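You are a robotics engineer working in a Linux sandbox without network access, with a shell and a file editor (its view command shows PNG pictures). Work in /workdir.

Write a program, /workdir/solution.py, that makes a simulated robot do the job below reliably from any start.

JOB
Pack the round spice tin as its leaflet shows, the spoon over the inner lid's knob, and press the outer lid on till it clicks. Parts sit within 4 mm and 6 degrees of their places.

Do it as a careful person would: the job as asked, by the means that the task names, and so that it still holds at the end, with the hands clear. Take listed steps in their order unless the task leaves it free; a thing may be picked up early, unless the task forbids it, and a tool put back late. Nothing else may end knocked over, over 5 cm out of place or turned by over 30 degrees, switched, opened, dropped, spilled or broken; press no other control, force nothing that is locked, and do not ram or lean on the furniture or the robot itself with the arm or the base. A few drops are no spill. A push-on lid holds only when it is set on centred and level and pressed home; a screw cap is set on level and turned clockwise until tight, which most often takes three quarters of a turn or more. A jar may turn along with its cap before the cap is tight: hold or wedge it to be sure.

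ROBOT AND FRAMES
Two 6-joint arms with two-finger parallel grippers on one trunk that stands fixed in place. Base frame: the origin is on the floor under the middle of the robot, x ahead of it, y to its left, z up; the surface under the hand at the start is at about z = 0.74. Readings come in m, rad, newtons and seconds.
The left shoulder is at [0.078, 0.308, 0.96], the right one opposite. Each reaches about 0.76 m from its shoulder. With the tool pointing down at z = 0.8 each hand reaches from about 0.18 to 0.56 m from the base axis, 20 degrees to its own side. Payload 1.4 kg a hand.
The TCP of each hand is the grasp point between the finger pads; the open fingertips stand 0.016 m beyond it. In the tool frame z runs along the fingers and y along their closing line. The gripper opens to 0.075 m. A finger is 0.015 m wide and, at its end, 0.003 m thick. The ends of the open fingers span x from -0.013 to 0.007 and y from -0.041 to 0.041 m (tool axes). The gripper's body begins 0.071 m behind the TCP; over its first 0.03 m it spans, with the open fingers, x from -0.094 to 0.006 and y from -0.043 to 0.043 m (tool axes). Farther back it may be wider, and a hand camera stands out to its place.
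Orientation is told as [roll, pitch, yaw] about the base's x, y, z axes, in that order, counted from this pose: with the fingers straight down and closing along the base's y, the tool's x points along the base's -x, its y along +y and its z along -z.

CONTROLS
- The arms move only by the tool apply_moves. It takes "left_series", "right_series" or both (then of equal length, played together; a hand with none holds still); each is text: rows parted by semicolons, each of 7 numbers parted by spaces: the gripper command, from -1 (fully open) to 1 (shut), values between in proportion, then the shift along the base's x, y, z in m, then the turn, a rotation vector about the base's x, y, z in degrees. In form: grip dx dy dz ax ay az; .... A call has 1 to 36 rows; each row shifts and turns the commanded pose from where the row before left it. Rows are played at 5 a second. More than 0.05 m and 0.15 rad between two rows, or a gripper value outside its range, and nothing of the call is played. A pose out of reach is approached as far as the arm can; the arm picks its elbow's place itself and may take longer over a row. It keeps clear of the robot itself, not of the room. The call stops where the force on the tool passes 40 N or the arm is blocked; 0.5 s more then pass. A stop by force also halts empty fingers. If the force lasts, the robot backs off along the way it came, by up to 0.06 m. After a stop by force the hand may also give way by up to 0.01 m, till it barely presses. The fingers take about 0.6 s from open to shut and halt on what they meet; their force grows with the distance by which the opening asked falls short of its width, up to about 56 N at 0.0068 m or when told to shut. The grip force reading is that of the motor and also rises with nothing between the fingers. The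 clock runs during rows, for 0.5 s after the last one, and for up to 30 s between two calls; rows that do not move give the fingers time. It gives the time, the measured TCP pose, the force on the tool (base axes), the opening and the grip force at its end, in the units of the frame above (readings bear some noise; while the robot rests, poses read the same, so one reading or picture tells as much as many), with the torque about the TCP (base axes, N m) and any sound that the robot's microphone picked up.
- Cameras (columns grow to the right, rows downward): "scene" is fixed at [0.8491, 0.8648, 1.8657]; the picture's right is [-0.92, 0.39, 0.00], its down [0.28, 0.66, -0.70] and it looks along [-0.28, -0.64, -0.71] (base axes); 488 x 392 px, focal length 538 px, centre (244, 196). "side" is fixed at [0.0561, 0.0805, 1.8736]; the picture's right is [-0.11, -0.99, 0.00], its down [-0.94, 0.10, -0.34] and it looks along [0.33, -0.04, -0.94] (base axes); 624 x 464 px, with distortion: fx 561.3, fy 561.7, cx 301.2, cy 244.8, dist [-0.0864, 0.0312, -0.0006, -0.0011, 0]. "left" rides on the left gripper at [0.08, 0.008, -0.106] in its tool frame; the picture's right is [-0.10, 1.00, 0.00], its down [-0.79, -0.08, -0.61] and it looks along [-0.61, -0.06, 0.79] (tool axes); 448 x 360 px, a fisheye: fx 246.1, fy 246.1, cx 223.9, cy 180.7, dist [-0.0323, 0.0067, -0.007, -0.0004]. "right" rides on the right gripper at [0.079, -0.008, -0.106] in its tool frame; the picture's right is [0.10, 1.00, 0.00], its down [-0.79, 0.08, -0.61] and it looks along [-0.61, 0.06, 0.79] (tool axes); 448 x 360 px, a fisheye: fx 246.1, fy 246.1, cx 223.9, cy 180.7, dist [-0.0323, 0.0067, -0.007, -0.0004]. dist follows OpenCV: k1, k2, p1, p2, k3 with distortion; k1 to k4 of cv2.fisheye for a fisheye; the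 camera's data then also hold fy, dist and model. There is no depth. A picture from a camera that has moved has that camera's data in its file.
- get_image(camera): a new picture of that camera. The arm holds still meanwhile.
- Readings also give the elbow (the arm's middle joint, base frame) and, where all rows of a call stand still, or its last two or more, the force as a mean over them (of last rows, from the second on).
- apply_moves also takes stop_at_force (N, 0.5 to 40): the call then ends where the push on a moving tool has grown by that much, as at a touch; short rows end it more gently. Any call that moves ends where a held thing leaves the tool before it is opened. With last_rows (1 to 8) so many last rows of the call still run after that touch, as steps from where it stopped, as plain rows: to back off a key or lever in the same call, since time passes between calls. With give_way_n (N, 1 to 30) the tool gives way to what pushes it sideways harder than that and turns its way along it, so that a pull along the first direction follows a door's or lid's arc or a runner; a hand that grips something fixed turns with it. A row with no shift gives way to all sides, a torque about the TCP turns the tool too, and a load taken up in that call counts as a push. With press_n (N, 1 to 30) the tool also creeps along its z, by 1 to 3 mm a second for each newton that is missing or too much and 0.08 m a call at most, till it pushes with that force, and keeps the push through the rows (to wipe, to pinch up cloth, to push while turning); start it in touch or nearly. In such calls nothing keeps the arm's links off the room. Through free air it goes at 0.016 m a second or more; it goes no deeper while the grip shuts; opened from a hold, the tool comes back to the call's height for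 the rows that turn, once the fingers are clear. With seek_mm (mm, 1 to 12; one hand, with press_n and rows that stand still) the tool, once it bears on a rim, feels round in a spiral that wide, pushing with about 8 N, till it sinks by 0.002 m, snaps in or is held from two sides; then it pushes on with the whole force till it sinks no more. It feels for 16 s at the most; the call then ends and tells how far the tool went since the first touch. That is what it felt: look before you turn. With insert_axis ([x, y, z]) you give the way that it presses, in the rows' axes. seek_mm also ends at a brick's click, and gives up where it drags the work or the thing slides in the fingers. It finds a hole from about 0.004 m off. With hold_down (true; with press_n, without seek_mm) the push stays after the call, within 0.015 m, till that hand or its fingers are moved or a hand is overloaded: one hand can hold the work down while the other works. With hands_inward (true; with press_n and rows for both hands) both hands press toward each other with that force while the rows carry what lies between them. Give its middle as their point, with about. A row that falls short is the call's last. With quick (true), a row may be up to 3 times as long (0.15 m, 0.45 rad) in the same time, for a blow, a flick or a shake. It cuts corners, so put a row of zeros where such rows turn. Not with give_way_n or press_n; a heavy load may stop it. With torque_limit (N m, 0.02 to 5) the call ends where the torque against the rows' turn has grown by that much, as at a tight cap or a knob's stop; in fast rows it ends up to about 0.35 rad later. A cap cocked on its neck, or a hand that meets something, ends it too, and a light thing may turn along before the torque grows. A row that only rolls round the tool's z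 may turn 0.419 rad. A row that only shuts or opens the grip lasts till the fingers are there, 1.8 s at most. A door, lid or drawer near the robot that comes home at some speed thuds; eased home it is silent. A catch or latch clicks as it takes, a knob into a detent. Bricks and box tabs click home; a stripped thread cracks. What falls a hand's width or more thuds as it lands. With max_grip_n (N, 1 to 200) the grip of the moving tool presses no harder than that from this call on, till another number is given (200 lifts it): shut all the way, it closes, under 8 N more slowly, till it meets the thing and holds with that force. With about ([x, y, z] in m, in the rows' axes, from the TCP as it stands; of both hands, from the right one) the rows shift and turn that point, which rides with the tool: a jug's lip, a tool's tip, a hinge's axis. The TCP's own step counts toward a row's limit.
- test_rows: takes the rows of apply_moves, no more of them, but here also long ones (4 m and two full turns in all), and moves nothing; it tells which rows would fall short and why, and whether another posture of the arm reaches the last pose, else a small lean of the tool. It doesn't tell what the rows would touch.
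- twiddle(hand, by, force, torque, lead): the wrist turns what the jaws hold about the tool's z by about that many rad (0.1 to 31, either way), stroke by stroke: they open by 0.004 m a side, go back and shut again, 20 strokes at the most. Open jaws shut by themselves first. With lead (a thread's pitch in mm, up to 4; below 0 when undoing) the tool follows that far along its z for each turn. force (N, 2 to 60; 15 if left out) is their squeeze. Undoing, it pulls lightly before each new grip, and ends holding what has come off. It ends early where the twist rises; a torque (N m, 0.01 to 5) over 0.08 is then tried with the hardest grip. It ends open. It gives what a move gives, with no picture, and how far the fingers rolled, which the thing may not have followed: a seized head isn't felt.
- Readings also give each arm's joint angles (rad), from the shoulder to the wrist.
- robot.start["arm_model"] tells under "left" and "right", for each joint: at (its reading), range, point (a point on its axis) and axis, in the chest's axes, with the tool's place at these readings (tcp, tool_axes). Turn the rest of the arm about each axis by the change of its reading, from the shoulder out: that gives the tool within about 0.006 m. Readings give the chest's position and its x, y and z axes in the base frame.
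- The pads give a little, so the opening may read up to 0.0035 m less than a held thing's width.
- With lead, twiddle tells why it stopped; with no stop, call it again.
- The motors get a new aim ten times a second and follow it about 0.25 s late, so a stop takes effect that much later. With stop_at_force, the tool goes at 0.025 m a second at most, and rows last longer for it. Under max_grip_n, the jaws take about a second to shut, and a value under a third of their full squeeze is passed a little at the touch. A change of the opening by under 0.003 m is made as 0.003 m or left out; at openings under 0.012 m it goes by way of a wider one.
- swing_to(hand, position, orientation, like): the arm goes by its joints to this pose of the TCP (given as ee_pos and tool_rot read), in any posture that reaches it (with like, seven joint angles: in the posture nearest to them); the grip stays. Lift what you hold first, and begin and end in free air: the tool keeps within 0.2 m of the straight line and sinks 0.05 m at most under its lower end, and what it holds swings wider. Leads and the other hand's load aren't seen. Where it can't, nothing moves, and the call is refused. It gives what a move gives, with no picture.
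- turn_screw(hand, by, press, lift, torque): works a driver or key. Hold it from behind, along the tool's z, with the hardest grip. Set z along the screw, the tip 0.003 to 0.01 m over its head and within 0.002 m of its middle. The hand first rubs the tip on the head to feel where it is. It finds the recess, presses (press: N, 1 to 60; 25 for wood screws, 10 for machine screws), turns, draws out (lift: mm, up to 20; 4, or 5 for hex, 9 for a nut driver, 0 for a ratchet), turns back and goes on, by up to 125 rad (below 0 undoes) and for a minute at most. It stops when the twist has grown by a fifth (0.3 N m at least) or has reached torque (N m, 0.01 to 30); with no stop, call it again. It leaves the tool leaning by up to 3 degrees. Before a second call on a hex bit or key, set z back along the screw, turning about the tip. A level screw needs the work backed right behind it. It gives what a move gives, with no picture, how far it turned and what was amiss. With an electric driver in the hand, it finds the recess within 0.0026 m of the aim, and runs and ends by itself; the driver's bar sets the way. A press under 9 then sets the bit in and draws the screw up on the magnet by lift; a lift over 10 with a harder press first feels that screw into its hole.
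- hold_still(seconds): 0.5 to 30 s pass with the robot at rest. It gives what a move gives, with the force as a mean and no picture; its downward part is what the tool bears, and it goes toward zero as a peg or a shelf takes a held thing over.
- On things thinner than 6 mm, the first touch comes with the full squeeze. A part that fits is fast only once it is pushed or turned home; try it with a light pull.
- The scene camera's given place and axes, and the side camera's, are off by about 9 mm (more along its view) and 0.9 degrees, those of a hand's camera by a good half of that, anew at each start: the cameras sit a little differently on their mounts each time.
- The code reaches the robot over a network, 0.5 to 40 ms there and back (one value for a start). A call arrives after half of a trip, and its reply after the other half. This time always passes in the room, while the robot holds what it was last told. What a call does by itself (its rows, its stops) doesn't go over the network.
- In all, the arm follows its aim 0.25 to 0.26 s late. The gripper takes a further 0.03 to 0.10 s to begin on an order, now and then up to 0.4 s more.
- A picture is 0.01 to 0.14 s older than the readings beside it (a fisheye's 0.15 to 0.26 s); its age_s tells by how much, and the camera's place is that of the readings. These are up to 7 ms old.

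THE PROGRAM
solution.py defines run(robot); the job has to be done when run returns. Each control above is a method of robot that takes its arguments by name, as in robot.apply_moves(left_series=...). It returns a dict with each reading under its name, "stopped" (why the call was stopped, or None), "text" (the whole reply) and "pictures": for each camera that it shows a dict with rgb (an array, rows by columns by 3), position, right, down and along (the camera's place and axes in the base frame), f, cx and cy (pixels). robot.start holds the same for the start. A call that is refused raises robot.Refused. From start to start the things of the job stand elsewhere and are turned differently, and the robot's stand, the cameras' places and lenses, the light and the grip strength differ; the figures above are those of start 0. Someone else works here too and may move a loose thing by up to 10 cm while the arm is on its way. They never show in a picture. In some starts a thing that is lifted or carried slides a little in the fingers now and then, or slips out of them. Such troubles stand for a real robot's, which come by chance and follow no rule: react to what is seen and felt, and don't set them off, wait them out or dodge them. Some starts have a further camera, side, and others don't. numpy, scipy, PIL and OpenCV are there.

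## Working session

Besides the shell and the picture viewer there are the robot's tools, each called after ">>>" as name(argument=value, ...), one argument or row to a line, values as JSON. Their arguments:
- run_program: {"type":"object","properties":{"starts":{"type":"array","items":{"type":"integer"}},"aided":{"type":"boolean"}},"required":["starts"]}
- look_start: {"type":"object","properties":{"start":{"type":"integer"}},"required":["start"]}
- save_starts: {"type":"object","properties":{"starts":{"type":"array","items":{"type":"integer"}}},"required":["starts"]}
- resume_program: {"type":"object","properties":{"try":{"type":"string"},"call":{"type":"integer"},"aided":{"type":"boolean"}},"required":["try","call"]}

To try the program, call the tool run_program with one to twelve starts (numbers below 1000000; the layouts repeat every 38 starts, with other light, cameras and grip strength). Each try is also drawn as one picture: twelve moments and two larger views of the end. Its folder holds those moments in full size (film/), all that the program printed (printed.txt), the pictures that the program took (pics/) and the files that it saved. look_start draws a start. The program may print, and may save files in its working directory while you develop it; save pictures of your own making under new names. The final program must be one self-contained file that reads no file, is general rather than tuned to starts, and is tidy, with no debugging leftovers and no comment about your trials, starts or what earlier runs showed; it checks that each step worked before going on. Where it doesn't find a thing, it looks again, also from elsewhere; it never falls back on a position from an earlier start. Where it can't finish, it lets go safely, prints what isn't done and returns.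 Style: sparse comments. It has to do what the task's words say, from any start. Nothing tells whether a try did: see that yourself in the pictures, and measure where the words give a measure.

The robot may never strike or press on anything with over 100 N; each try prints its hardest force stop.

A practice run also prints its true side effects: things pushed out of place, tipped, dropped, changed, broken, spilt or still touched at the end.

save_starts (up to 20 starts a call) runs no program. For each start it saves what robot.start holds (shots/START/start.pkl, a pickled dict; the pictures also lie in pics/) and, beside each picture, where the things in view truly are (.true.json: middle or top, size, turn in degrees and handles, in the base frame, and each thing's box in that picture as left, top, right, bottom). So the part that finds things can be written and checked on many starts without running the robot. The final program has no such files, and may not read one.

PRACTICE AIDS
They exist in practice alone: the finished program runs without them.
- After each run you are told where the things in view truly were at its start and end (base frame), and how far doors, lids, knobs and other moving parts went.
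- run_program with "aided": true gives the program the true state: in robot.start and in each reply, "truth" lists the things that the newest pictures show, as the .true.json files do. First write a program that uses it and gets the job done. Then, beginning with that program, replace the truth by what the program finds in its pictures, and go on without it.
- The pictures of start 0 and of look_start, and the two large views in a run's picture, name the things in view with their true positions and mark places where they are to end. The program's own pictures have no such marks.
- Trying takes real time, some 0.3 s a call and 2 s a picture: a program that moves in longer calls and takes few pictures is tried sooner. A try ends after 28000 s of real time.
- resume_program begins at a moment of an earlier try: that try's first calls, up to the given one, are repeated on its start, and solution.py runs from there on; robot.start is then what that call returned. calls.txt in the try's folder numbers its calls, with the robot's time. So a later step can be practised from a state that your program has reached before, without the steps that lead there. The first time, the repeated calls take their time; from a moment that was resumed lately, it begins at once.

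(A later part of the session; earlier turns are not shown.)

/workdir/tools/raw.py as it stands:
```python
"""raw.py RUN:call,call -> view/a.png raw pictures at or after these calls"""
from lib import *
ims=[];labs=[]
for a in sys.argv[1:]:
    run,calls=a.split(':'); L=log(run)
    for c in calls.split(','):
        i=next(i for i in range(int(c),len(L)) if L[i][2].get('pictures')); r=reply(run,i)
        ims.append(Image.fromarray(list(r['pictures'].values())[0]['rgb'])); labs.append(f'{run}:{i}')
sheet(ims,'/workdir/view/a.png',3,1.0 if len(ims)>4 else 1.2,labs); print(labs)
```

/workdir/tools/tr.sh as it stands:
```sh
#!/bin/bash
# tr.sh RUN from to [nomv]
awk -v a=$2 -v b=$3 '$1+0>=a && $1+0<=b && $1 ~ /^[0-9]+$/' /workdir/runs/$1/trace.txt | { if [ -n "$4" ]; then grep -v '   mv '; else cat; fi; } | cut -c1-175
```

>>> run_program(
  starts=[38,40,43,44,45,48,52,54,56,57,58,74],
  aided=true,
)

```text
start 38: the program ran to its end; ended at 578 s after 272 calls; force stops 0; side effects: none; picture: runs/025_start38/film.png
truly, at the start (base frame, m): round spice tin middle [0.487, -0.098, 0.768], turned -86.0 degrees; salt cup middle [0.284, 0.164, 0.761], turned 14.0 degrees; turmeric cup middle [0.335, 0.073, 0.761], turned 174.0 degrees; chilli cup middle [0.558, 0.302, 0.761], turned -73.0 degrees; fenugreek cup middle [0.563, 0.074, 0.761], turned -179.0 degrees; cumin cup middle [0.441, 0.095, 0.761], turned -47.0 degrees; coriander cup middle [0.502, 0.197, 0.761], turned -58.0 degrees; pepper cup middle [0.287, 0.284, 0.761], turned 109.0 degrees; flat inner lid middle [0.35, -0.342, 0.751], turned -161.0 degrees; brass spice spoon middle [0.336, -0.131, 0.747], turned 57.0 degrees; deep outer lid middle [0.619, -0.369, 0.765],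 turned 43.0 degrees; upright skewer middle [0.575, 0.565, 0.82], turned -90.0 degrees; three-armed handle middle [0.637, 0.44, 0.756], turned -90.0 degrees; upright skewer middle [0.645, 0.565, 0.82], turned -90.0 degrees; skewer peg board middle [0.645, 0.565, 0.751], turned -90.0 degrees
truly, at the end (base frame, m): round spice tin middle [0.483, -0.098, 0.768], turned -86.0 degrees; salt cup middle [0.488, -0.098, 0.765], turned -34.0 degrees; turmeric cup middle [0.427, -0.087, 0.765], turned 116.0 degrees; chilli cup middle [0.443, -0.14, 0.765], turned -172.0 degrees; fenugreek cup middle [0.5, -0.153, 0.765], turned -158.0 degrees; cumin cup middle [0.441, 0.095, 0.761], turned -47.0 degrees; coriander cup middle [0.502, 0.197, 0.761], turned -58.0 degrees; pepper cup middle [0.287, 0.284, 0.761], turned 109.0 degrees; flat inner lid middle [0.35, -0.342, 0.751], turned -161.0 degrees; brass spice spoon middle [0.336, -0.131, 0.747], turned 57.0 degrees; deep outer lid middle [0.619, -0.369, 0.765], turned 43.0 degrees; upright skewer middle [0.575, 0.565, 0.82], turned -90.0 degrees; three-armed handle middle [0.637, 0.44, 0.756], turned -90.0 degrees; upright skewer middle [0.645, 0.565, 0.82], turned -90.0 degrees
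DROP turmeric tin 162 [-55.0  12.0  25.0] tilt 0
turmeric: test
  fallen turmeric 172 n4 0.45 tilt 8 dir 146 err[  1.2  -0.1   0.0] true tilt 0
  fallen turmeric 178 n3 0.41 tilt 174 dir 145 err[ -2.9   1.6   2.5] true tilt 0
turmeric: the fingers did not get around it
turmeric: the fingers did not get around it
turmeric: the fingers did not get around it
turmeric: the fingers did not get around it
turmeric: the fingers did not get around it
turmeric: the fingers did not get around it
turmeric: the fingers did not get around it
  fallen turmeric 266 n4 0.45 tilt 7 dir 30 err[ -2.6  -1.0  -0.2] true tilt 0
Traceback (most recent call last):
  File "solution.py", line 2171, in run
    try: J=rb.job=Packing(rb); main(J,rb) if 'main' in globals() else (J.run(),J.withdraw(),J.left_to_do() and print('LEFT',J.left_to_do()))
                               ~~~~^^^^^^
  File "solution.py", line 2183, in main
    if not when: return drops(J,rb)
                        ~~~~~^^^^^^
  File "solution.py", line 2217, in drops
    try: J.run()
         ~~~~~^^
  File "solution.py", line 2078, in run
    self.see_to(name)
    ~~~~~~~~~~~^^^^^^
  File "solution.py", line 2071, in see_to
    raise GaveUp(f"the {name} could not be put in its place")
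<run_path>.GaveUp: the turmeric could not be put in its place

ERR inn 277.9 out 303.2 spo 172.2 sal 5.0 fen 0.5 chi 1.1 tur 1.7 pep 372.3 cor 253.1 cum 228.0 spoonyaw 9.5 z 0 0 0
tin moved 4 nudges 0 calls 273 pics 96 t 578 cpu 81 MB 496

start 40: the program ran to its end; ended at 1412 s after 693 calls; force stops 0; side effects: none; picture: runs/025_start40/film.png
truly, at the start (base frame, m): round spice tin middle [0.449, -0.074, 0.768], turned -63.0 degrees; salt cup middle [0.272, 0.272, 0.761], turned -86.0 degrees; turmeric cup middle [0.253, 0.048, 0.761], turned -178.0 degrees; chilli cup middle [0.431, 0.188, 0.761], turned -123.0 degrees; fenugreek cup middle [0.265, -0.042, 0.761], turned 130.0 degrees; cumin cup middle [0.457, 0.29, 0.761], turned -13.0 degrees; coriander cup middle [0.525, 0.145, 0.761], turned -30.0 degrees; pepper cup middle [0.261, 0.146, 0.761], turned 145.0 degrees; flat inner lid middle [0.281, -0.323, 0.751], turned -86.0 degrees; brass spice spoon middle [0.221, -0.158, 0.747], turned -17.0 degrees; deep outer lid middle [0.496, -0.339, 0.765], turned 97.0 degrees; spice tin leaflet middle [0.698, -0.006, 0.873], turned -90.0 degrees
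truly, at the end (base frame, m): round spice tin middle [0.449, -0.074, 0.768], turned -63.0 degrees; salt cup middle [0.45, -0.074, 0.765], turned -145.0 degrees; turmeric cup middle [0.393, -0.065, 0.765], turned 97.0 degrees; chilli cup middle [0.412, -0.118, 0.765], turned 162.0 degrees; fenugreek cup middle [0.471, -0.128, 0.765], turned 160.0 degrees; cumin cup middle [0.507, -0.083, 0.765], turned -118.0 degrees; pepper cup middle [0.429, -0.019, 0.765], turned 176.0 degrees; flat inner lid middle [0.45, -0.075, 0.797], turned 2.0 degrees; brass spice spoon middle [0.467, -0.052, 0.796], turned 50.0 degrees; deep outer lid middle [0.449, -0.074, 0.81], turned 97.0 degrees; upright skewer middle [0.525, 0.565, 0.82], turned -90.0 degrees; three-armed handle middle [0.587, 0.44, 0.756], turned -90.0 degrees; upright skewer middle [0.595, 0.565, 0.82], turned -90.0 degrees; skewer peg board middle [0.595, 0.565, 0.751], turned -90.0 degrees
DROP coriander tin 228 [-11.0 -19.0  67.0] tilt 0
coriander: test
  fallen coriander 238 n4 0.56 tilt 2 dir -18 err[ -0.4  -0.3   0.1] true tilt 0
  fallen coriander 244 n3 0.55 tilt 2 dir -178 err[  0.5  -0.6   1.3] true tilt 0
DROP inner lid table 374 [-166.0 -249.0  11.0] tilt 0
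inner lid: test
DROP inner lid tin 396 [-47.0  41.0  67.0] tilt 0
inner lid: test
  fallen inner lid 406 n4 0.67 tilt 0 dir 142 err[ 44.9 -39.1   0.9] true tilt 0
  fallen inner lid 412 n3 0.61 tilt 0 dir -20 err[ 47.4 -41.6  -0.8] true tilt 0
DROP spoon table 498 [-103.0 194.0   7.0] tilt 0
spoon: test
DROP spoon tin 519 [ -6.0  12.0  56.0] tilt 0
spoon: test
  fallen spoon 529 n4 0.50 tilt 16 dir -42 err[ -1.6   0.5   5.2] true tilt 0
  fallen spoon 536 n3 0.40 tilt 1 dir 113 err[ -1.9   1.5   5.4] true tilt 0
spoon: it slipped from the fingers
DROP outer lid table 603 [ 50.0 -266.0  25.0] tilt 0
outer lid: test
DROP outer lid tin 626 [-30.0  32.0  71.0] tilt 18
outer lid: test
  fallen outer lid 636 n4 0.60 tilt 18 dir 134 err[  5.8  -6.5  29.9] true tilt 18
  fallen outer lid 642 n3 0.55 tilt 18 dir 131 err[  4.5  -6.7  29.6] true tilt 18
ERR inn 1.4 out 0.0 spo 0.4 sal 1.0 fen 1.5 chi 1.0 tur 1.3 pep 1.0 cor 1.7 cum 0.8 spoonyaw -0.8 z 46 49 45
tin moved 0 nudges 3 calls 694 pics 214 t 1412 cpu 178 MB 519

start 43: the program ran to its end; ended at 1270 s after 658 calls; force stops 0; side effects: none; picture: runs/025_start43/film.png
truly, at the start (base frame, m): round spice tin middle [0.443, -0.2, 0.768], turned -96.0 degrees; salt cup middle [0.42, 0.086, 0.761], turned -4.0 degrees; turmeric cup middle [0.241, -0.027, 0.761], turned 56.0 degrees; chilli cup middle [0.516, 0.169, 0.761], turned -2.0 degrees; fenugreek cup middle [0.529, -0.032, 0.761], turned 107.0 degrees; cumin cup middle [0.381, 0.187, 0.761], turned -119.0 degrees; coriander cup middle [0.365, -0.01, 0.761], turned -70.0 degrees; pepper cup middle [0.288, 0.092, 0.761], turned 67.0 degrees; flat inner lid middle [0.351, -0.42, 0.751], turned -94.0 degrees; brass spice spoon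 middle [0.266, -0.249, 0.747], turned -130.0 degrees; deep outer lid middle [0.583, -0.471, 0.765], turned -22.0 degrees; upright skewer middle [0.525, 0.465, 0.82], turned -90.0 degrees; three-armed handle middle [0.587, 0.34, 0.756], turned -90.0 degrees; upright skewer middle [0.595, 0.465, 0.82], turned -90.0 degrees; skewer peg board middle [0.595, 0.465, 0.751], turned -90.0 degrees; upright skewer middle [0.665, 0.465, 0.82], turned -90.0 degrees
truly, at the end (base frame, m): round spice tin middle [0.443, -0.201, 0.768], turned -96.0 degrees; salt cup middle [0.444, -0.2, 0.765], turned -32.0 degrees; turmeric cup middle [0.391, -0.174, 0.765], turned -39.0 degrees; chilli cup middle [0.394, -0.233, 0.765], turned -92.0 degrees; fenugreek cup middle [0.449, -0.257, 0.765], turned -8.0 degrees; cumin cup middle [0.496, -0.224, 0.765], turned 134.0 degrees; coriander cup middle [0.492, -0.167, 0.765], turned -61.0 degrees; pepper cup middle [0.439, -0.142, 0.765], turned 80.0 degrees; flat inner lid middle [0.443, -0.201, 0.797], turned -51.0 degrees; brass spice spoon middle [0.468, -0.185, 0.796], turned 34.0 degrees; deep outer lid middle [0.443, -0.201, 0.81], turned 83.0 degrees; upright skewer middle [0.525, 0.465, 0.82], turned -90.0 degrees; upright skewer middle [0.595, 0.465, 0.82], turned -90.0 degrees; three-armed handle middle [0.587, 0.34, 0.756], turned -90.0 degrees; skewer peg board middle [0.595, 0.465, 0.751], turned -90.0 degrees; upright skewer middle [0.665, 0.465, 0.82], turned -90.0 degrees
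DROP coriander tin 197 [ -3.0 -61.0  63.0] tilt 40
coriander: test
  fallen coriander 207 n4 0.58 tilt 40 dir -158 err[  0.7  -0.5   0.5] true tilt 40
  fallen coriander 213 n3 0.54 tilt 42 dir -157 err[  1.1  -0.2  -0.3] true tilt 40
cumin: it slipped from the fingers
DROP inner lid table 343 [-90.0 -218.0  11.0] tilt 0
inner lid: test
DROP inner lid tin 364 [ 25.0  24.0  67.0] tilt 0
inner lid: test
  fallen inner lid 375 n4 0.63 tilt 0 dir -38 err[ -0.2  -0.0  -0.1] true tilt 0
  fallen inner lid 381 n3 0.65 tilt 1 dir -121 err[-24.7 -20.8   2.2] true tilt 0
DROP spoon table 482 [-84.0 224.0   7.0] tilt 0
spoon: test
DROP spoon tin 502 [  9.0  48.0  56.0] tilt 0
spoon: test
  fallen spoon 512 n4 0.52 tilt 9 dir 126 err[  0.8  -1.2   3.9] true tilt 0
  fallen spoon 518 n3 0.42 tilt 12 dir 127 err[  0.5  -1.4   3.3] true tilt 0
DROP outer lid table 577 [132.0 -257.0  25.0] tilt 0
outer lid: test
DROP outer lid tin 597 [-73.0  23.0  62.0] tilt 25
outer lid: test
  fallen outer lid 607 n4 0.57 tilt 25 dir 162 err[ 10.6  -3.5  53.7] true tilt 25
  fallen outer lid 613 n3 0.48 tilt 27 dir 160 err[ 10.1  -5.1  56.4] true tilt 25
ERR inn 0.0 out 0.0 spo 1.4 sal 1.4 fen 2.3 chi 1.5 tur 2.0 pep 1.3 cor 1.7 cum 2.1 spoonyaw -0.5 z 46 49 45
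tin moved 1 nudges 4 calls 659 pics 201 t 1270 cpu 162 MB 516

start 44: the program ran to its end; ended at 1264 s after 625 calls; force stops 0; side effects: none; picture: runs/025_start44/film.png
truly, at the start (base frame, m): round spice tin middle [0.505, -0.2, 0.768], turned -98.0 degrees; salt cup middle [0.381, 0.14, 0.761], turned 134.0 degrees; turmeric cup middle [0.256, -0.042, 0.761], turned -85.0 degrees; chilli cup middle [0.556, 0.14, 0.761], turned -176.0 degrees; fenugreek cup middle [0.472, 0.116, 0.761], turned 160.0 degrees; cumin cup middle [0.482, 0.007, 0.761], turned -21.0 degrees; coriander cup middle [0.577, 0.009, 0.761], turned 68.0 degrees; pepper cup middle [0.38, -0.008, 0.761], turned 93.0 degrees; flat inner lid middle [0.337, -0.428, 0.751], turned -97.0 degrees; brass spice spoon middle [0.345, -0.166, 0.747], turned -88.0 degrees; deep outer lid middle [0.677, -0.448, 0.765], turned 171.0 degrees; upright skewer middle [0.575, 0.465, 0.82], turned -90.0 degrees; three-armed handle middle [0.637, 0.34, 0.756], turned -90.0 degrees; upright skewer middle [0.645, 0.465, 0.82], turned -90.0 degrees; skewer peg board middle [0.645, 0.465, 0.751], turned -90.0 degrees
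truly, at the end (base frame, m): round spice tin middle [0.505, -0.2, 0.768], turned -98.0 degrees; salt cup middle [0.504, -0.201, 0.765], turned 103.0 degrees; turmeric cup middle [0.453, -0.173, 0.765], turned 170.0 degrees; chilli cup middle [0.458, -0.231, 0.765], turned 142.0 degrees; fenugreek cup middle [0.508, -0.258, 0.765], turned 133.0 degrees; cumin cup middle [0.558, -0.227, 0.765], turned -90.0 degrees; coriander cup middle [0.555, -0.167, 0.765], turned 52.0 degrees; pepper cup middle [0.503, -0.142, 0.765], turned -146.0 degrees; flat inner lid middle [0.507, -0.2, 0.797], turned -58.0 degrees; brass spice spoon middle [0.53, -0.183, 0.796], turned 33.0 degrees; deep outer lid middle [0.505, -0.2, 0.81], turned -153.0 degrees; upright skewer middle [0.575, 0.465, 0.82], turned -90.0 degrees; upright skewer middle [0.645, 0.465, 0.82], turned -90.0 degrees; three-armed handle middle [0.637, 0.34, 0.756], turned -90.0 degrees; skewer peg board middle [0.645, 0.465, 0.751], turned -90.0 degrees
chilli: it is no longer where it was
DROP pepper tin 191 [-61.0  -6.0  67.0] tilt 0
pepper: test
  fallen pepper 201 n4 0.54 tilt 3 dir -16 err[ -1.6   0.6  -1.9] true tilt 0
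  fallen pepper 207 n3 0.55 tilt 3 dir 10 err[ -1.0   0.7   0.6] true tilt 0
DROP inner lid table 334 [-168.0 -226.0  11.0] tilt 0
inner lid: test
DROP inner lid tin 353 [ 15.0   7.0  66.0] tilt 6
inner lid: test
  fallen inner lid 364 n4 0.68 tilt 6 dir -150 err[  1.0   1.5  10.7] true tilt 6
  fallen inner lid 371 n3 0.61 tilt 6 dir -150 err[-11.7  -3.1  10.9] true tilt 6
DROP spoon table 431 [-142.0  37.0   7.0] tilt 0
spoon: test
DROP spoon tin 454 [ 19.0  15.0  69.0] tilt 21
spoon: test
  fallen spoon 465 n4 0.53 tilt 20 dir 34 err[ -0.5   0.2  25.3] true tilt 21
  fallen spoon 471 n3 0.52 tilt 22 dir 30 err[ -1.0   0.0  27.4] true tilt 21
DROP outer lid table 545 [-118.0 217.0  25.0] tilt 0
outer lid: test
DROP outer lid tin 568 [ 36.0   2.0  72.0] tilt 17
outer lid: test
  fallen outer lid 578 n4 0.53 tilt 17 dir 3 err[ -8.0  -1.0  35.0] true tilt 17
  fallen outer lid 584 n3 0.57 tilt 17 dir 4 err[ -7.7  -1.3  35.3] true tilt 17
ERR inn 2.0 out 0.0 spo 1.8 sal 1.4 fen 0.1 chi 1.8 tur 0.7 pep 0.9 cor 2.0 cum 1.5 spoonyaw 0.1 z 46 49 45
tin moved 0 nudges 2 calls 626 pics 194 t 1264 cpu 159 MB 508

start 45: the program ran to its end; ended at 1497 s after 731 calls; force stops 0; side effects: none; picture: runs/025_start45/film.png
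truly, at the start (base frame, m): round spice tin middle [0.5, -0.11, 0.768], turned -99.0 degrees; salt cup middle [0.499, 0.289, 0.761], turned -127.0 degrees; turmeric cup middle [0.325, 0.046, 0.761], turned -42.0 degrees; chilli cup middle [0.592, 0.266, 0.761], turned -28.0 degrees; fenugreek cup middle [0.535, 0.071, 0.761], turned -2.0 degrees; cumin cup middle [0.473, 0.169, 0.761], turned 150.0 degrees; coriander cup middle [0.599, 0.166, 0.761], turned -81.0 degrees; pepper cup middle [0.31, 0.195, 0.761], turned -32.0 degrees; flat inner lid middle [0.357, -0.344, 0.751], turned -103.0 degrees; brass spice spoon middle [0.295, -0.118, 0.747], turned -61.0 degrees; deep outer lid middle [0.606, -0.352, 0.765], turned -167.0 degrees; upright skewer middle [0.575, 0.565, 0.82], turned -90.0 degrees; three-armed handle middle [0.637, 0.44, 0.756], turned -90.0 degrees; upright skewer middle [0.645, 0.565, 0.82], turned -90.0 degrees; skewer peg board middle [0.645, 0.565, 0.751], turned -90.0 degrees
truly, at the end (base frame, m): round spice tin middle [0.5, -0.11, 0.768], turned -99.0 degrees; salt cup middle [0.5, -0.11, 0.765], turned 177.0 degrees; turmeric cup middle [0.446, -0.096, 0.765], turned -124.0 degrees; chilli cup middle [0.459, -0.15, 0.765], turned -73.0 degrees; fenugreek cup middle [0.517, -0.165, 0.765], turned -131.0 degrees; cumin cup middle [0.557, -0.126, 0.765], turned 58.0 degrees; coriander cup middle [0.542, -0.069, 0.765], turned 167.0 degrees; pepper cup middle [0.485, -0.054, 0.765], turned -12.0 degrees; flat inner lid middle [0.501, -0.111, 0.797], turned -77.0 degrees; brass spice spoon middle [0.52, -0.091, 0.796], turned 45.0 degrees; deep outer lid middle [0.5, -0.11, 0.81], turned -96.0 degrees; upright skewer middle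 [0.575, 0.565, 0.82], turned -90.0 degrees; three-armed handle middle [0.637, 0.44, 0.756], turned -90.0 degrees; upright skewer middle [0.645, 0.565, 0.82], turned -90.0 degrees
fenugreek: it slipped from the fingers
turmeric: it slipped from the fingers
DROP coriander tin 288 [ 61.0  -9.0  30.0] tilt 86
coriander: test
  fallen coriander 299 n4 0.45 tilt 87 dir -11 err[ -1.4   1.4   1.9] true tilt 86
  fallen coriander 305 n3 0.49 tilt 84 dir -10 err[ -0.6   0.5   0.3] true tilt 86
  fallen coriander 333 n4 0.44 tilt 86 dir 47 err[ -0.8  -0.4   1.9] true tilt 87
  fallen coriander 339 n3 0.49 tilt 93 dir -133 err[  0.3   1.2   2.0] true tilt 87
DROP inner lid table 475 [-145.0 -234.0  11.0] tilt 0
inner lid: test
DROP inner lid tin 494 [-72.0   8.0  67.0] tilt 0
inner lid: test
  fallen inner lid 505 n4 0.63 tilt 0 dir 125 err[ -0.3   0.1   0.3] true tilt 0
  fallen inner lid 511 n3 0.65 tilt 1 dir -121 err[ -0.0   0.0   0.5] true tilt 0
DROP spoon table 568 [-208.0  -8.0   7.0] tilt 0
spoon: test
DROP spoon tin 587 [ 22.0  28.0  65.0] tilt 18
spoon: test
  fallen spoon 598 n4 0.37 tilt 17 dir 84 err[ -0.3  -1.2  20.8] true tilt 18
  fallen spoon 604 n3 0.54 tilt 17 dir 77 err[ -0.1  -1.5  21.5] true tilt 18
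DROP outer lid table 655 [106.0 -235.0  25.0] tilt 0
outer lid: test
DROP outer lid tin 675 [ 59.0 -49.0  62.0] tilt 25
outer lid: test
  fallen outer lid 685 n4 0.48 tilt 25 dir -41 err[ -6.9   6.1  45.3] true tilt 25
  fallen outer lid 691 n3 0.53 tilt 25 dir -39 err[ -7.7   7.6  46.0] true tilt 25
ERR inn 1.4 out 0.0 spo 1.2 sal 0.0 fen 2.2 chi 1.1 tur 2.2 pep 0.1 cor 1.1 cum 1.4 spoonyaw -0.1 z 46 49 45
tin moved 0 nudges 5 calls 732 pics 226 t 1497 cpu 192 MB 513

start 48: the program ran to its end; ended at 840 s after 455 calls; force stops 0; side effects: none; picture: runs/025_start48/film.png
truly, at the start (base frame, m): round spice tin middle [0.461, -0.097, 0.768], turned -89.0 degrees; salt cup middle [0.419, 0.128, 0.761], turned 82.0 degrees; turmeric cup middle [0.282, -0.139, 0.761], turned -58.0 degrees; chilli cup middle [0.394, 0.269, 0.761], turned -152.0 degrees; fenugreek cup middle [0.503, 0.072, 0.761], turned -89.0 degrees; cumin cup middle [0.299, -0.029, 0.761], turned 47.0 degrees; coriander cup middle [0.506, 0.186, 0.761], turned 97.0 degrees; pepper cup middle [0.611, 0.275, 0.761], turned 101.0 degrees; flat inner lid middle [0.358, -0.364, 0.751], turned -82.0 degrees; brass spice spoon middle [0.258, 0.113, 0.747], turned -37.0 degrees; deep outer lid middle [0.677, -0.337, 0.765], turned 174.0 degrees; spice tin leaflet middle [0.723, 0.007, 0.873], turned -90.0 degrees
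truly, at the end (base frame, m): round spice tin middle [0.486, -0.126, 0.768], turned -85.0 degrees; salt cup middle [0.487, -0.125, 0.765], turned 63.0 degrees; turmeric cup middle [0.429, -0.116, 0.765], turned -138.0 degrees; chilli cup middle [0.449, -0.17, 0.765], turned 154.0 degrees; fenugreek cup middle [0.506, -0.181, 0.765], turned -62.0 degrees; cumin cup middle [0.544, -0.135, 0.765], turned -31.0 degrees; coriander cup middle [0.523, -0.081, 0.765], turned 61.0 degrees; pepper cup middle [0.466, -0.071, 0.765], turned 96.0 degrees; flat inner lid middle [0.486, -0.127, 0.797], turned -46.0 degrees; brass spice spoon middle [0.505, -0.104, 0.796], turned 50.0 degrees; deep outer lid middle [0.486, -0.126, 0.81], turned -156.0 degrees; upright skewer middle [0.575, 0.565, 0.82], turned -90.0 degrees; three-armed handle middle [0.637, 0.44, 0.756], turned -90.0 degrees; upright skewer middle [0.645, 0.565, 0.82], turned -90.0 degrees; skewer peg board middle [0.645, 0.565, 0.751], turned -90.0 degrees
chilli: it slipped from the fingers
cumin: it slipped from the fingers
SHOVE after spoon 411 [ 25.0 -29.0   0.0] turned 4
ERR inn 1.0 out 0.0 spo 0.7 sal 1.4 fen 0.6 chi 0.6 tur 0.3 pep 0.6 cor 0.4 cum 1.1 spoonyaw -0.3 z 46 49 45
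tin moved 38 nudges 2 calls 456 pics 138 t 840 cpu 59 MB 259

start 52: the program ran to its end; ended at 806 s after 442 calls; force stops 0; side effects: none; picture: runs/025_start52/film.png
truly, at the start (base frame, m): round spice tin middle [0.466, -0.086, 0.768], turned 6.0 degrees; salt cup middle [0.27, -0.002, 0.761], turned 88.0 degrees; turmeric cup middle [0.278, 0.125, 0.761], turned 117.0 degrees; chilli cup middle [0.618, 0.267, 0.761], turned 23.0 degrees; fenugreek cup middle [0.57, 0.082, 0.761], turned 80.0 degrees; cumin cup middle [0.516, 0.201, 0.761], turned 8.0 degrees; coriander cup middle [0.612, 0.181, 0.761], turned -8.0 degrees; pepper cup middle [0.37, 0.138, 0.761], turned -86.0 degrees; flat inner lid middle [0.329, -0.354, 0.751], turned -92.0 degrees; brass spice spoon middle [0.381, 0.231, 0.747], turned -135.0 degrees; deep outer lid middle [0.57, -0.336, 0.765], turned -94.0 degrees; upright skewer middle [0.575, 0.565, 0.82], turned -90.0 degrees; three-armed handle middle [0.637, 0.44, 0.756], turned -90.0 degrees; upright skewer middle [0.645, 0.565, 0.82], turned -90.0 degrees; skewer peg board middle [0.645, 0.565, 0.751], turned -90.0 degrees
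truly, at the end (base frame, m): round spice tin middle [0.523, -0.115, 0.768], turned -5.0 degrees; salt cup middle [0.522, -0.114, 0.765], turned 39.0 degrees; turmeric cup middle [0.471, -0.093, 0.765], turned 16.0 degrees; chilli cup middle [0.477, -0.15, 0.765], turned -76.0 degrees; fenugreek cup middle [0.53, -0.173, 0.765], turned 68.0 degrees; cumin cup middle [0.577, -0.139, 0.765], turned -96.0 degrees; coriander cup middle [0.57, -0.08, 0.765], turned -85.0 degrees; pepper cup middle [0.516, -0.057, 0.765], turned -57.0 degrees; flat inner lid middle [0.523, -0.115, 0.797], turned -74.0 degrees; brass spice spoon middle [0.545, -0.097, 0.796], turned 38.0 degrees; deep outer lid middle [0.523, -0.115, 0.81], turned -68.0 degrees; upright skewer middle [0.575, 0.565, 0.82], turned -90.0 degrees; three-armed handle middle [0.637, 0.44, 0.756], turned -90.0 degrees; upright skewer middle [0.645, 0.565, 0.82], turned -90.0 degrees
SHOVE after spoon 391 [ 57.0 -30.0   0.0] turned -11
outer lid: the tin is no longer where it was
ERR inn 0.0 out 0.0 spo 0.6 sal 1.4 fen 0.4 chi 0.5 tur 1.6 pep 0.4 cor 0.6 cum 1.3 spoonyaw 1.2 z 46 49 45
tin moved 64 nudges 1 calls 443 pics 137 t 806 cpu 54 MB 306

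start 54: the program ran to its end; ended at 792 s after 449 calls; force stops 0; side effects: none; picture: runs/025_start54/film.png
truly, at the start (base frame, m): round spice tin middle [0.452, -0.101, 0.768], turned -173.0 degrees; salt cup middle [0.4, 0.193, 0.761], turned -91.0 degrees; turmeric cup middle [0.353, 0.104, 0.761], turned 102.0 degrees; chilli cup middle [0.507, 0.306, 0.761], turned -168.0 degrees; fenugreek cup middle [0.322, 0.185, 0.761], turned -171.0 degrees; cumin cup middle [0.393, 0.267, 0.761], turned 94.0 degrees; coriander cup middle [0.51, 0.11, 0.761], turned -111.0 degrees; pepper cup middle [0.287, -0.14, 0.761], turned 100.0 degrees; flat inner lid middle [0.378, -0.32, 0.751], turned -88.0 degrees; brass spice spoon middle [0.231, -0.041, 0.747], turned -117.0 degrees; deep outer lid middle [0.665, -0.364, 0.765], turned 168.0 degrees
truly, at the end (base frame, m): round spice tin middle [0.434, -0.064, 0.768], turned -168.0 degrees; salt cup middle [0.434, -0.064, 0.765], turned -127.0 degrees; turmeric cup middle [0.377, -0.055, 0.765], turned 25.0 degrees; chilli cup middle [0.397, -0.11, 0.765], turned 105.0 degrees; fenugreek cup middle [0.454, -0.118, 0.765], turned 51.0 degrees; cumin cup middle [0.492, -0.072, 0.765], turned -13.0 degrees; coriander cup middle [0.47, -0.02, 0.765], turned -152.0 degrees; pepper cup middle [0.412, -0.01, 0.765], turned 176.0 degrees; flat inner lid middle [0.435, -0.065, 0.797], turned -52.0 degrees; brass spice spoon middle [0.453, -0.043, 0.796], turned 51.0 degrees; deep outer lid middle [0.434, -0.064, 0.81], turned -154.0 degrees; upright skewer middle [0.575, 0.565, 0.82], turned -90.0 degrees; three-armed handle middle [0.637, 0.44, 0.756], turned -90.0 degrees; upright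 skewer middle [0.645, 0.565, 0.82], turned -90.0 degrees
pepper: it is no longer where it was
SHOVE after cumin 307 [-20.0  37.0   0.0] turned 5
inner lid: it is no longer where it was
ERR inn 1.4 out 0.0 spo 1.6 sal 0.0 fen 1.0 chi 1.0 tur 0.4 pep 1.0 cor 1.3 cum 1.1 spoonyaw -0.3 z 46 49 45
tin moved 41 nudges 4 calls 450 pics 135 t 792 cpu 58 MB 295

start 56: the program ran to its end; ended at 1087 s after 614 calls; force stops 0; side effects: none; picture: runs/025_start56/film.png
truly, at the start (base frame, m): round spice tin middle [0.469, -0.123, 0.768], turned 78.0 degrees; salt cup middle [0.477, 0.101, 0.761], turned -116.0 degrees; turmeric cup middle [0.558, 0.194, 0.761], turned -1.0 degrees; chilli cup middle [0.469, 0.208, 0.761], turned 167.0 degrees; fenugreek cup middle [0.318, 0.112, 0.761], turned -65.0 degrees; cumin cup middle [0.338, 0.207, 0.761], turned 74.0 degrees; coriander cup middle [0.641, -0.011, 0.761], turned -70.0 degrees; pepper cup middle [0.3, -0.218, 0.761], turned 83.0 degrees; flat inner lid middle [0.387, -0.376, 0.751], turned -70.0 degrees; brass spice spoon middle [0.272, -0.099, 0.747], turned -108.0 degrees; deep outer lid middle [0.727, -0.371, 0.765], turned -18.0 degrees; upright skewer middle [0.575, 0.515, 0.82], turned -90.0 degrees; three-armed handle middle [0.637, 0.39, 0.756], turned -90.0 degrees; upright skewer middle [0.645, 0.515, 0.82], turned -90.0 degrees; skewer peg board middle [0.645, 0.515, 0.751], turned -90.0 degrees
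truly, at the end (base frame, m): round spice tin middle [0.477, -0.064, 0.768], turned 87.0 degrees; salt cup middle [0.477, -0.063, 0.765], turned -120.0 degrees; turmeric cup middle [0.419, -0.055, 0.765], turned -142.0 degrees; cumin cup middle [0.536, -0.071, 0.765], turned 4.0 degrees; coriander cup middle [0.514, -0.017, 0.765], turned -86.0 degrees; pepper cup middle [0.455, -0.009, 0.765], turned 144.0 degrees; flat inner lid middle [0.478, -0.063, 0.797], turned -17.0 degrees; brass spice spoon middle [0.496, -0.041, 0.796], turned 51.0 degrees; deep outer lid middle [0.477, -0.064, 0.81], turned 19.0 degrees; upright skewer middle [0.575, 0.515, 0.82], turned -90.0 degrees; three-armed handle middle [0.637, 0.39, 0.756], turned -90.0 degrees; upright skewer middle [0.645, 0.515, 0.82], turned -90.0 degrees; skewer peg board middle [0.645, 0.515, 0.751], turned -90.0 degrees
SHOVE after inner lid 427 [  8.0  59.0   0.0] turned 9
spoon: the tin is no longer where it was
ERR inn 1.4 out 0.0 spo 1.4 sal 1.0 fen 0.5 chi 0.6 tur 0.9 pep 1.2 cor 1.8 cum 2.1 spoonyaw -0.8 z 46 49 45
tin moved 60 nudges 9 calls 615 pics 174 t 1087 cpu 69 MB 305

start 57: the program ran to its end; ended at 834 s after 472 calls; force stops 0; side effects: none; picture: runs/025_start57/film.png
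truly, at the start (base frame, m): round spice tin middle [0.456, -0.182, 0.768], turned -87.0 degrees; salt cup middle [0.44, 0.08, 0.761], turned -53.0 degrees; turmeric cup middle [0.528, 0.169, 0.761], turned -79.0 degrees; chilli cup middle [0.29, 0.123, 0.761], turned 59.0 degrees; fenugreek cup middle [0.433, -0.015, 0.761], turned -83.0 degrees; cumin cup middle [0.298, 0.231, 0.761], turned -10.0 degrees; coriander cup middle [0.537, 0.025, 0.761], turned 73.0 degrees; pepper cup middle [0.271, -0.007, 0.761], turned -163.0 degrees; flat inner lid middle [0.335, -0.456, 0.751], turned -101.0 degrees; brass spice spoon middle [0.282, -0.165, 0.747], turned -157.0 degrees; deep outer lid middle [0.582, -0.432, 0.765], turned 149.0 degrees; upright skewer middle [0.525, 0.465, 0.82], turned -90.0 degrees; three-armed handle middle [0.587, 0.34, 0.756], turned -90.0 degrees; upright skewer middle [0.595, 0.465, 0.82], turned -90.0 degrees; skewer peg board middle [0.595, 0.465, 0.751], turned -90.0 degrees; upright skewer middle [0.665, 0.465, 0.82], turned -90.0 degrees
truly, at the end (base frame, m): round spice tin middle [0.53, -0.167, 0.768], turned -78.0 degrees; salt cup middle [0.53, -0.167, 0.765], turned -73.0 degrees; turmeric cup middle [0.474, -0.151, 0.765], turned 157.0 degrees; chilli cup middle [0.488, -0.209, 0.765], turned 22.0 degrees; fenugreek cup middle [0.545, -0.222, 0.765], turned -41.0 degrees; cumin cup middle [0.587, -0.181, 0.765], turned -88.0 degrees; coriander cup middle [0.572, -0.127, 0.765], turned 75.0 degrees; pepper cup middle [0.514, -0.112, 0.765], turned -145.0 degrees; flat inner lid middle [0.531, -0.168, 0.797], turned -44.0 degrees; brass spice spoon middle [0.551, -0.148, 0.796], turned 46.0 degrees; deep outer lid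 middle [0.53, -0.167, 0.81], turned 179.0 degrees; upright skewer middle [0.525, 0.465, 0.82], turned -90.0 degrees; upright skewer middle [0.595, 0.465, 0.82], turned -90.0 degrees; three-armed handle middle [0.587, 0.34, 0.756], turned -90.0 degrees; skewer peg board middle [0.595, 0.465, 0.751], turned -90.0 degrees; upright skewer middle [0.665, 0.465, 0.82], turned -90.0 degrees
inner lid: it slipped from the fingers
SHOVE after inner lid 329 [ 74.0  15.0   0.0] turned 9
spoon: the tin is no longer where it was
ERR inn 1.4 out 0.0 spo 1.9 sal 0.0 fen 1.0 chi 1.4 tur 1.0 pep 1.4 cor 1.5 cum 1.4 spoonyaw 0.9 z 46 49 45
tin moved 76 nudges 3 calls 473 pics 144 t 834 cpu 61 MB 296

start 58: the program ran to its end; ended at 798 s after 449 calls; force stops 0; side effects: none; picture: runs/025_start58/film.png
truly, at the start (base frame, m): round spice tin middle [0.462, -0.197, 0.768], turned -87.0 degrees; salt cup middle [0.451, 0.144, 0.761], turned 144.0 degrees; turmeric cup middle [0.39, -0.046, 0.761], turned -93.0 degrees; chilli cup middle [0.555, 0.16, 0.761], turned -8.0 degrees; fenugreek cup middle [0.447, 0.036, 0.761], turned 14.0 degrees; cumin cup middle [0.273, 0.132, 0.761], turned 151.0 degrees; coriander cup middle [0.556, 0.002, 0.761], turned 10.0 degrees; pepper cup middle [0.239, -0.045, 0.761], turned 94.0 degrees; flat inner lid middle [0.279, -0.432, 0.751], turned -94.0 degrees; brass spice spoon middle [0.259, -0.221, 0.747], turned 177.0 degrees; deep outer lid middle [0.489, -0.42, 0.765], turned -88.0 degrees; upright skewer middle [0.525, 0.465, 0.82], turned -90.0 degrees; three-armed handle middle [0.587, 0.34, 0.756], turned -90.0 degrees; upright skewer middle [0.595, 0.465, 0.82], turned -90.0 degrees; skewer peg board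 middle [0.595, 0.465, 0.751], turned -90.0 degrees; upright skewer middle [0.665, 0.465, 0.82], turned -90.0 degrees
truly, at the end (base frame, m): round spice tin middle [0.538, -0.168, 0.768], turned -97.0 degrees; salt cup middle [0.537, -0.169, 0.765], turned 5.0 degrees; turmeric cup middle [0.491, -0.136, 0.765], turned 153.0 degrees; chilli cup middle [0.485, -0.192, 0.765], turned -76.0 degrees; fenugreek cup middle [0.531, -0.226, 0.765], turned 60.0 degrees; cumin cup middle [0.585, -0.203, 0.765], turned 36.0 degrees; coriander cup middle [0.591, -0.144, 0.765], turned -20.0 degrees; pepper cup middle [0.544, -0.111, 0.765], turned 141.0 degrees; flat inner lid middle [0.538, -0.168, 0.797], turned 3.0 degrees; brass spice spoon middle [0.565, -0.157, 0.796], turned 24.0 degrees; deep outer lid middle [0.538, -0.168, 0.81], turned -67.0 degrees; upright skewer middle [0.525, 0.465, 0.82], turned -90.0 degrees; upright skewer middle [0.595, 0.465, 0.82], turned -90.0 degrees; three-armed handle middle [0.587, 0.34, 0.756], turned -90.0 degrees; skewer peg board middle [0.595, 0.465, 0.751], turned -90.0 degrees; upright skewer middle [0.665, 0.465, 0.82], turned -90.0 degrees
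salt: it slipped from the fingers
salt: it slipped from the fingers
SHOVE after pepper 236 [ 75.0  29.0   0.0] turned -10
coriander: the tin is no longer where it was
ERR inn 0.0 out 0.0 spo 1.1 sal 1.4 fen 1.1 chi 0.3 tur 2.0 pep 0.7 cor 0.3 cum 1.0 spoonyaw -0.1 z 46 49 45
tin moved 81 nudges 2 calls 450 pics 132 t 798 cpu 57 MB 298

start 74: the program ran to its end; ended at 849 s after 478 calls; force stops 0; side effects: none; picture: runs/025_start74/film.png
truly, at the start (base frame, m): round spice tin middle [0.399, -0.1, 0.768], turned -67.0 degrees; salt cup middle [0.488, 0.231, 0.761], turned 173.0 degrees; turmeric cup middle [0.223, -0.161, 0.761], turned 154.0 degrees; chilli cup middle [0.579, 0.215, 0.761], turned -85.0 degrees; fenugreek cup middle [0.279, 0.19, 0.761], turned -149.0 degrees; cumin cup middle [0.305, 0.106, 0.761], turned -87.0 degrees; coriander cup middle [0.387, 0.122, 0.761], turned -179.0 degrees; pepper cup middle [0.527, 0.113, 0.761], turned -67.0 degrees; flat inner lid middle [0.356, -0.372, 0.751], turned -86.0 degrees; brass spice spoon middle [0.227, 0.011, 0.747], turned -129.0 degrees; deep outer lid middle [0.61, -0.417, 0.765], turned 129.0 degrees; upright skewer middle [0.525, 0.515, 0.82], turned -90.0 degrees; three-armed handle middle [0.587, 0.39, 0.756], turned -90.0 degrees; upright skewer middle [0.595, 0.515, 0.82], turned -90.0 degrees; skewer peg board middle [0.595, 0.515, 0.751], turned -90.0 degrees; upright skewer middle [0.665, 0.515, 0.82], turned -90.0 degrees
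truly, at the end (base frame, m): round spice tin middle [0.404, -0.036, 0.768], turned -58.0 degrees; salt cup middle [0.404, -0.035, 0.765], turned 72.0 degrees; turmeric cup middle [0.346, -0.034, 0.765], turned 111.0 degrees; chilli cup middle [0.374, -0.087, 0.765], turned -180.0 degrees; fenugreek cup middle [0.432, -0.087, 0.765], turned -104.0 degrees; cumin cup middle [0.464, -0.036, 0.765], turned -149.0 degrees; coriander cup middle [0.436, 0.013, 0.765], turned -177.0 degrees; pepper cup middle [0.376, 0.015, 0.765], turned -78.0 degrees; flat inner lid middle [0.405, -0.037, 0.797], turned -19.0 degrees; brass spice spoon middle [0.419, -0.013, 0.796], turned 59.0 degrees; deep outer lid middle [0.404, -0.036, 0.81], turned 179.0 degrees; upright skewer middle [0.525, 0.515, 0.82], turned -90.0 degrees; three-armed handle middle [0.587, 0.39, 0.756], turned -90.0 degrees; upright skewer middle [0.595, 0.515, 0.82], turned -90.0 degrees; skewer peg board middle [0.595, 0.515, 0.751], turned -90.0 degrees; upright skewer middle [0.665, 0.515, 0.82], turned -90.0 degrees
SHOVE after inner lid 325 [  2.0  65.0   0.0] turned 11
spoon: the tin is no longer where it was
ERR inn 1.4 out 0.0 spo 1.5 sal 1.0 fen 0.2 chi 1.5 tur 0.6 pep 0.2 cor 1.9 cum 2.4 spoonyaw 0.3 z 46 49 45
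tin moved 64 nudges 4 calls 479 pics 145 t 849 cpu 62 MB 287
```

```bash
cd /workdir/tools; export OMP_NUM_THREADS=1 OPENBLAS_NUM_THREADS=1; ./tr.sh 025_start38 158 200 nomv; python3 raw.py 025_start38:164,167,169,171,173,175
```

```text
161 >> DROP turmeric tin 162 [-55.0  12.0  25.0] tilt 0
161 >> turmeric: test
165 r look_from<inspect<sear  F[  0.6   0.5  -0.5] w74.9 0.3s 
167 r look_from<inspect<sear  F[  1.9   0.8  -0.4] w74.9 0.4s 
169 r look_from<inspect<sear  F[ -1.4   0.0   0.5] w74.9 0.5s 
171 r look_from<inspect<sear  F[  0.2   0.1   0.3] w74.9 0.4s 
171 >>   fallen turmeric 172 n4 0.45 tilt 8 dir 146 err[  1.2  -0.1   0.0] true tilt 0
173 r look_from<inspect<sear  F[  1.8   2.7   1.1] w74.9 0.4s 
175 r look_from<inspect<sear  F[ -2.2  -1.5  -0.4] w74.9 0.3s 
177 r look_from<inspect<sear  F[ -0.8  -1.4  -0.5] w74.9 0.3s 
177 >>   fallen turmeric 178 n3 0.41 tilt 174 dir 145 err[ -2.9   1.6   2.5] true tilt 0
180 r check<take<set_aside   turme est[-56.6  12.8  49.5] m0.84/0.97 err[ -1.6   0.8  45.5] t0 F[  2.0   1.3   0.3] w62.3 0.2s 
182 r check<take<set_aside   turme est[-56.9  12.9  49.0] m0.84/0.93 err[ -1.9   0.9  45.0] t0 F[  0.2   0.5   0.9] w62.3 0.2s 
186 >> turmeric: the fingers did not get around it
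188 r look_from<inspect<sear turme est[-56.8  12.8  48.9] m0.69/-1.00 err[ -0.8   0.8  44.9] t0 F[  0.9   0.0   0.6] w62.3 0.4s 
190 r look_from<inspect<sear turme est[-56.7  12.6  48.6] m0.94/0.97 err[ -0.7   0.6  44.6] t0 F[  1.2   1.7   0.3] w62.3 0.3s 
193 r check<take<set_aside   turme est[-56.7  12.6  48.7] m0.91/0.92 err[ -0.7   0.6  44.7] t0 F[ -2.4  -1.2  -0.4] w62.3 0.1s 
195 r check<take<set_aside   turme est[-56.8  12.7  48.9] m0.91/1.00 err[ -0.8   0.7  44.9] t0 F[  0.0   0.3   0.4] w62.3 0.1s 
196 >> turmeric: the fingers did not get around it
198 r look_from<inspect<sear turme est[-56.9  12.7  49.1] m0.56/-1.00 err[ -0.9  -0.3  45.1] t0 F[  1.7   0.9  -0.6] w62.3 0.4s 
200 r look_from<inspect<sear turme est[-56.9  12.7  49.0] m0.84/0.96 err[ -0.9  -0.3  45.0] t0 F[  2.4   2.0   0.1] w62.3 0.4s 
['025_start38:165', '025_start38:167', '025_start38:169', '025_start38:171', '025_start38:173', '025_start38:175']
```

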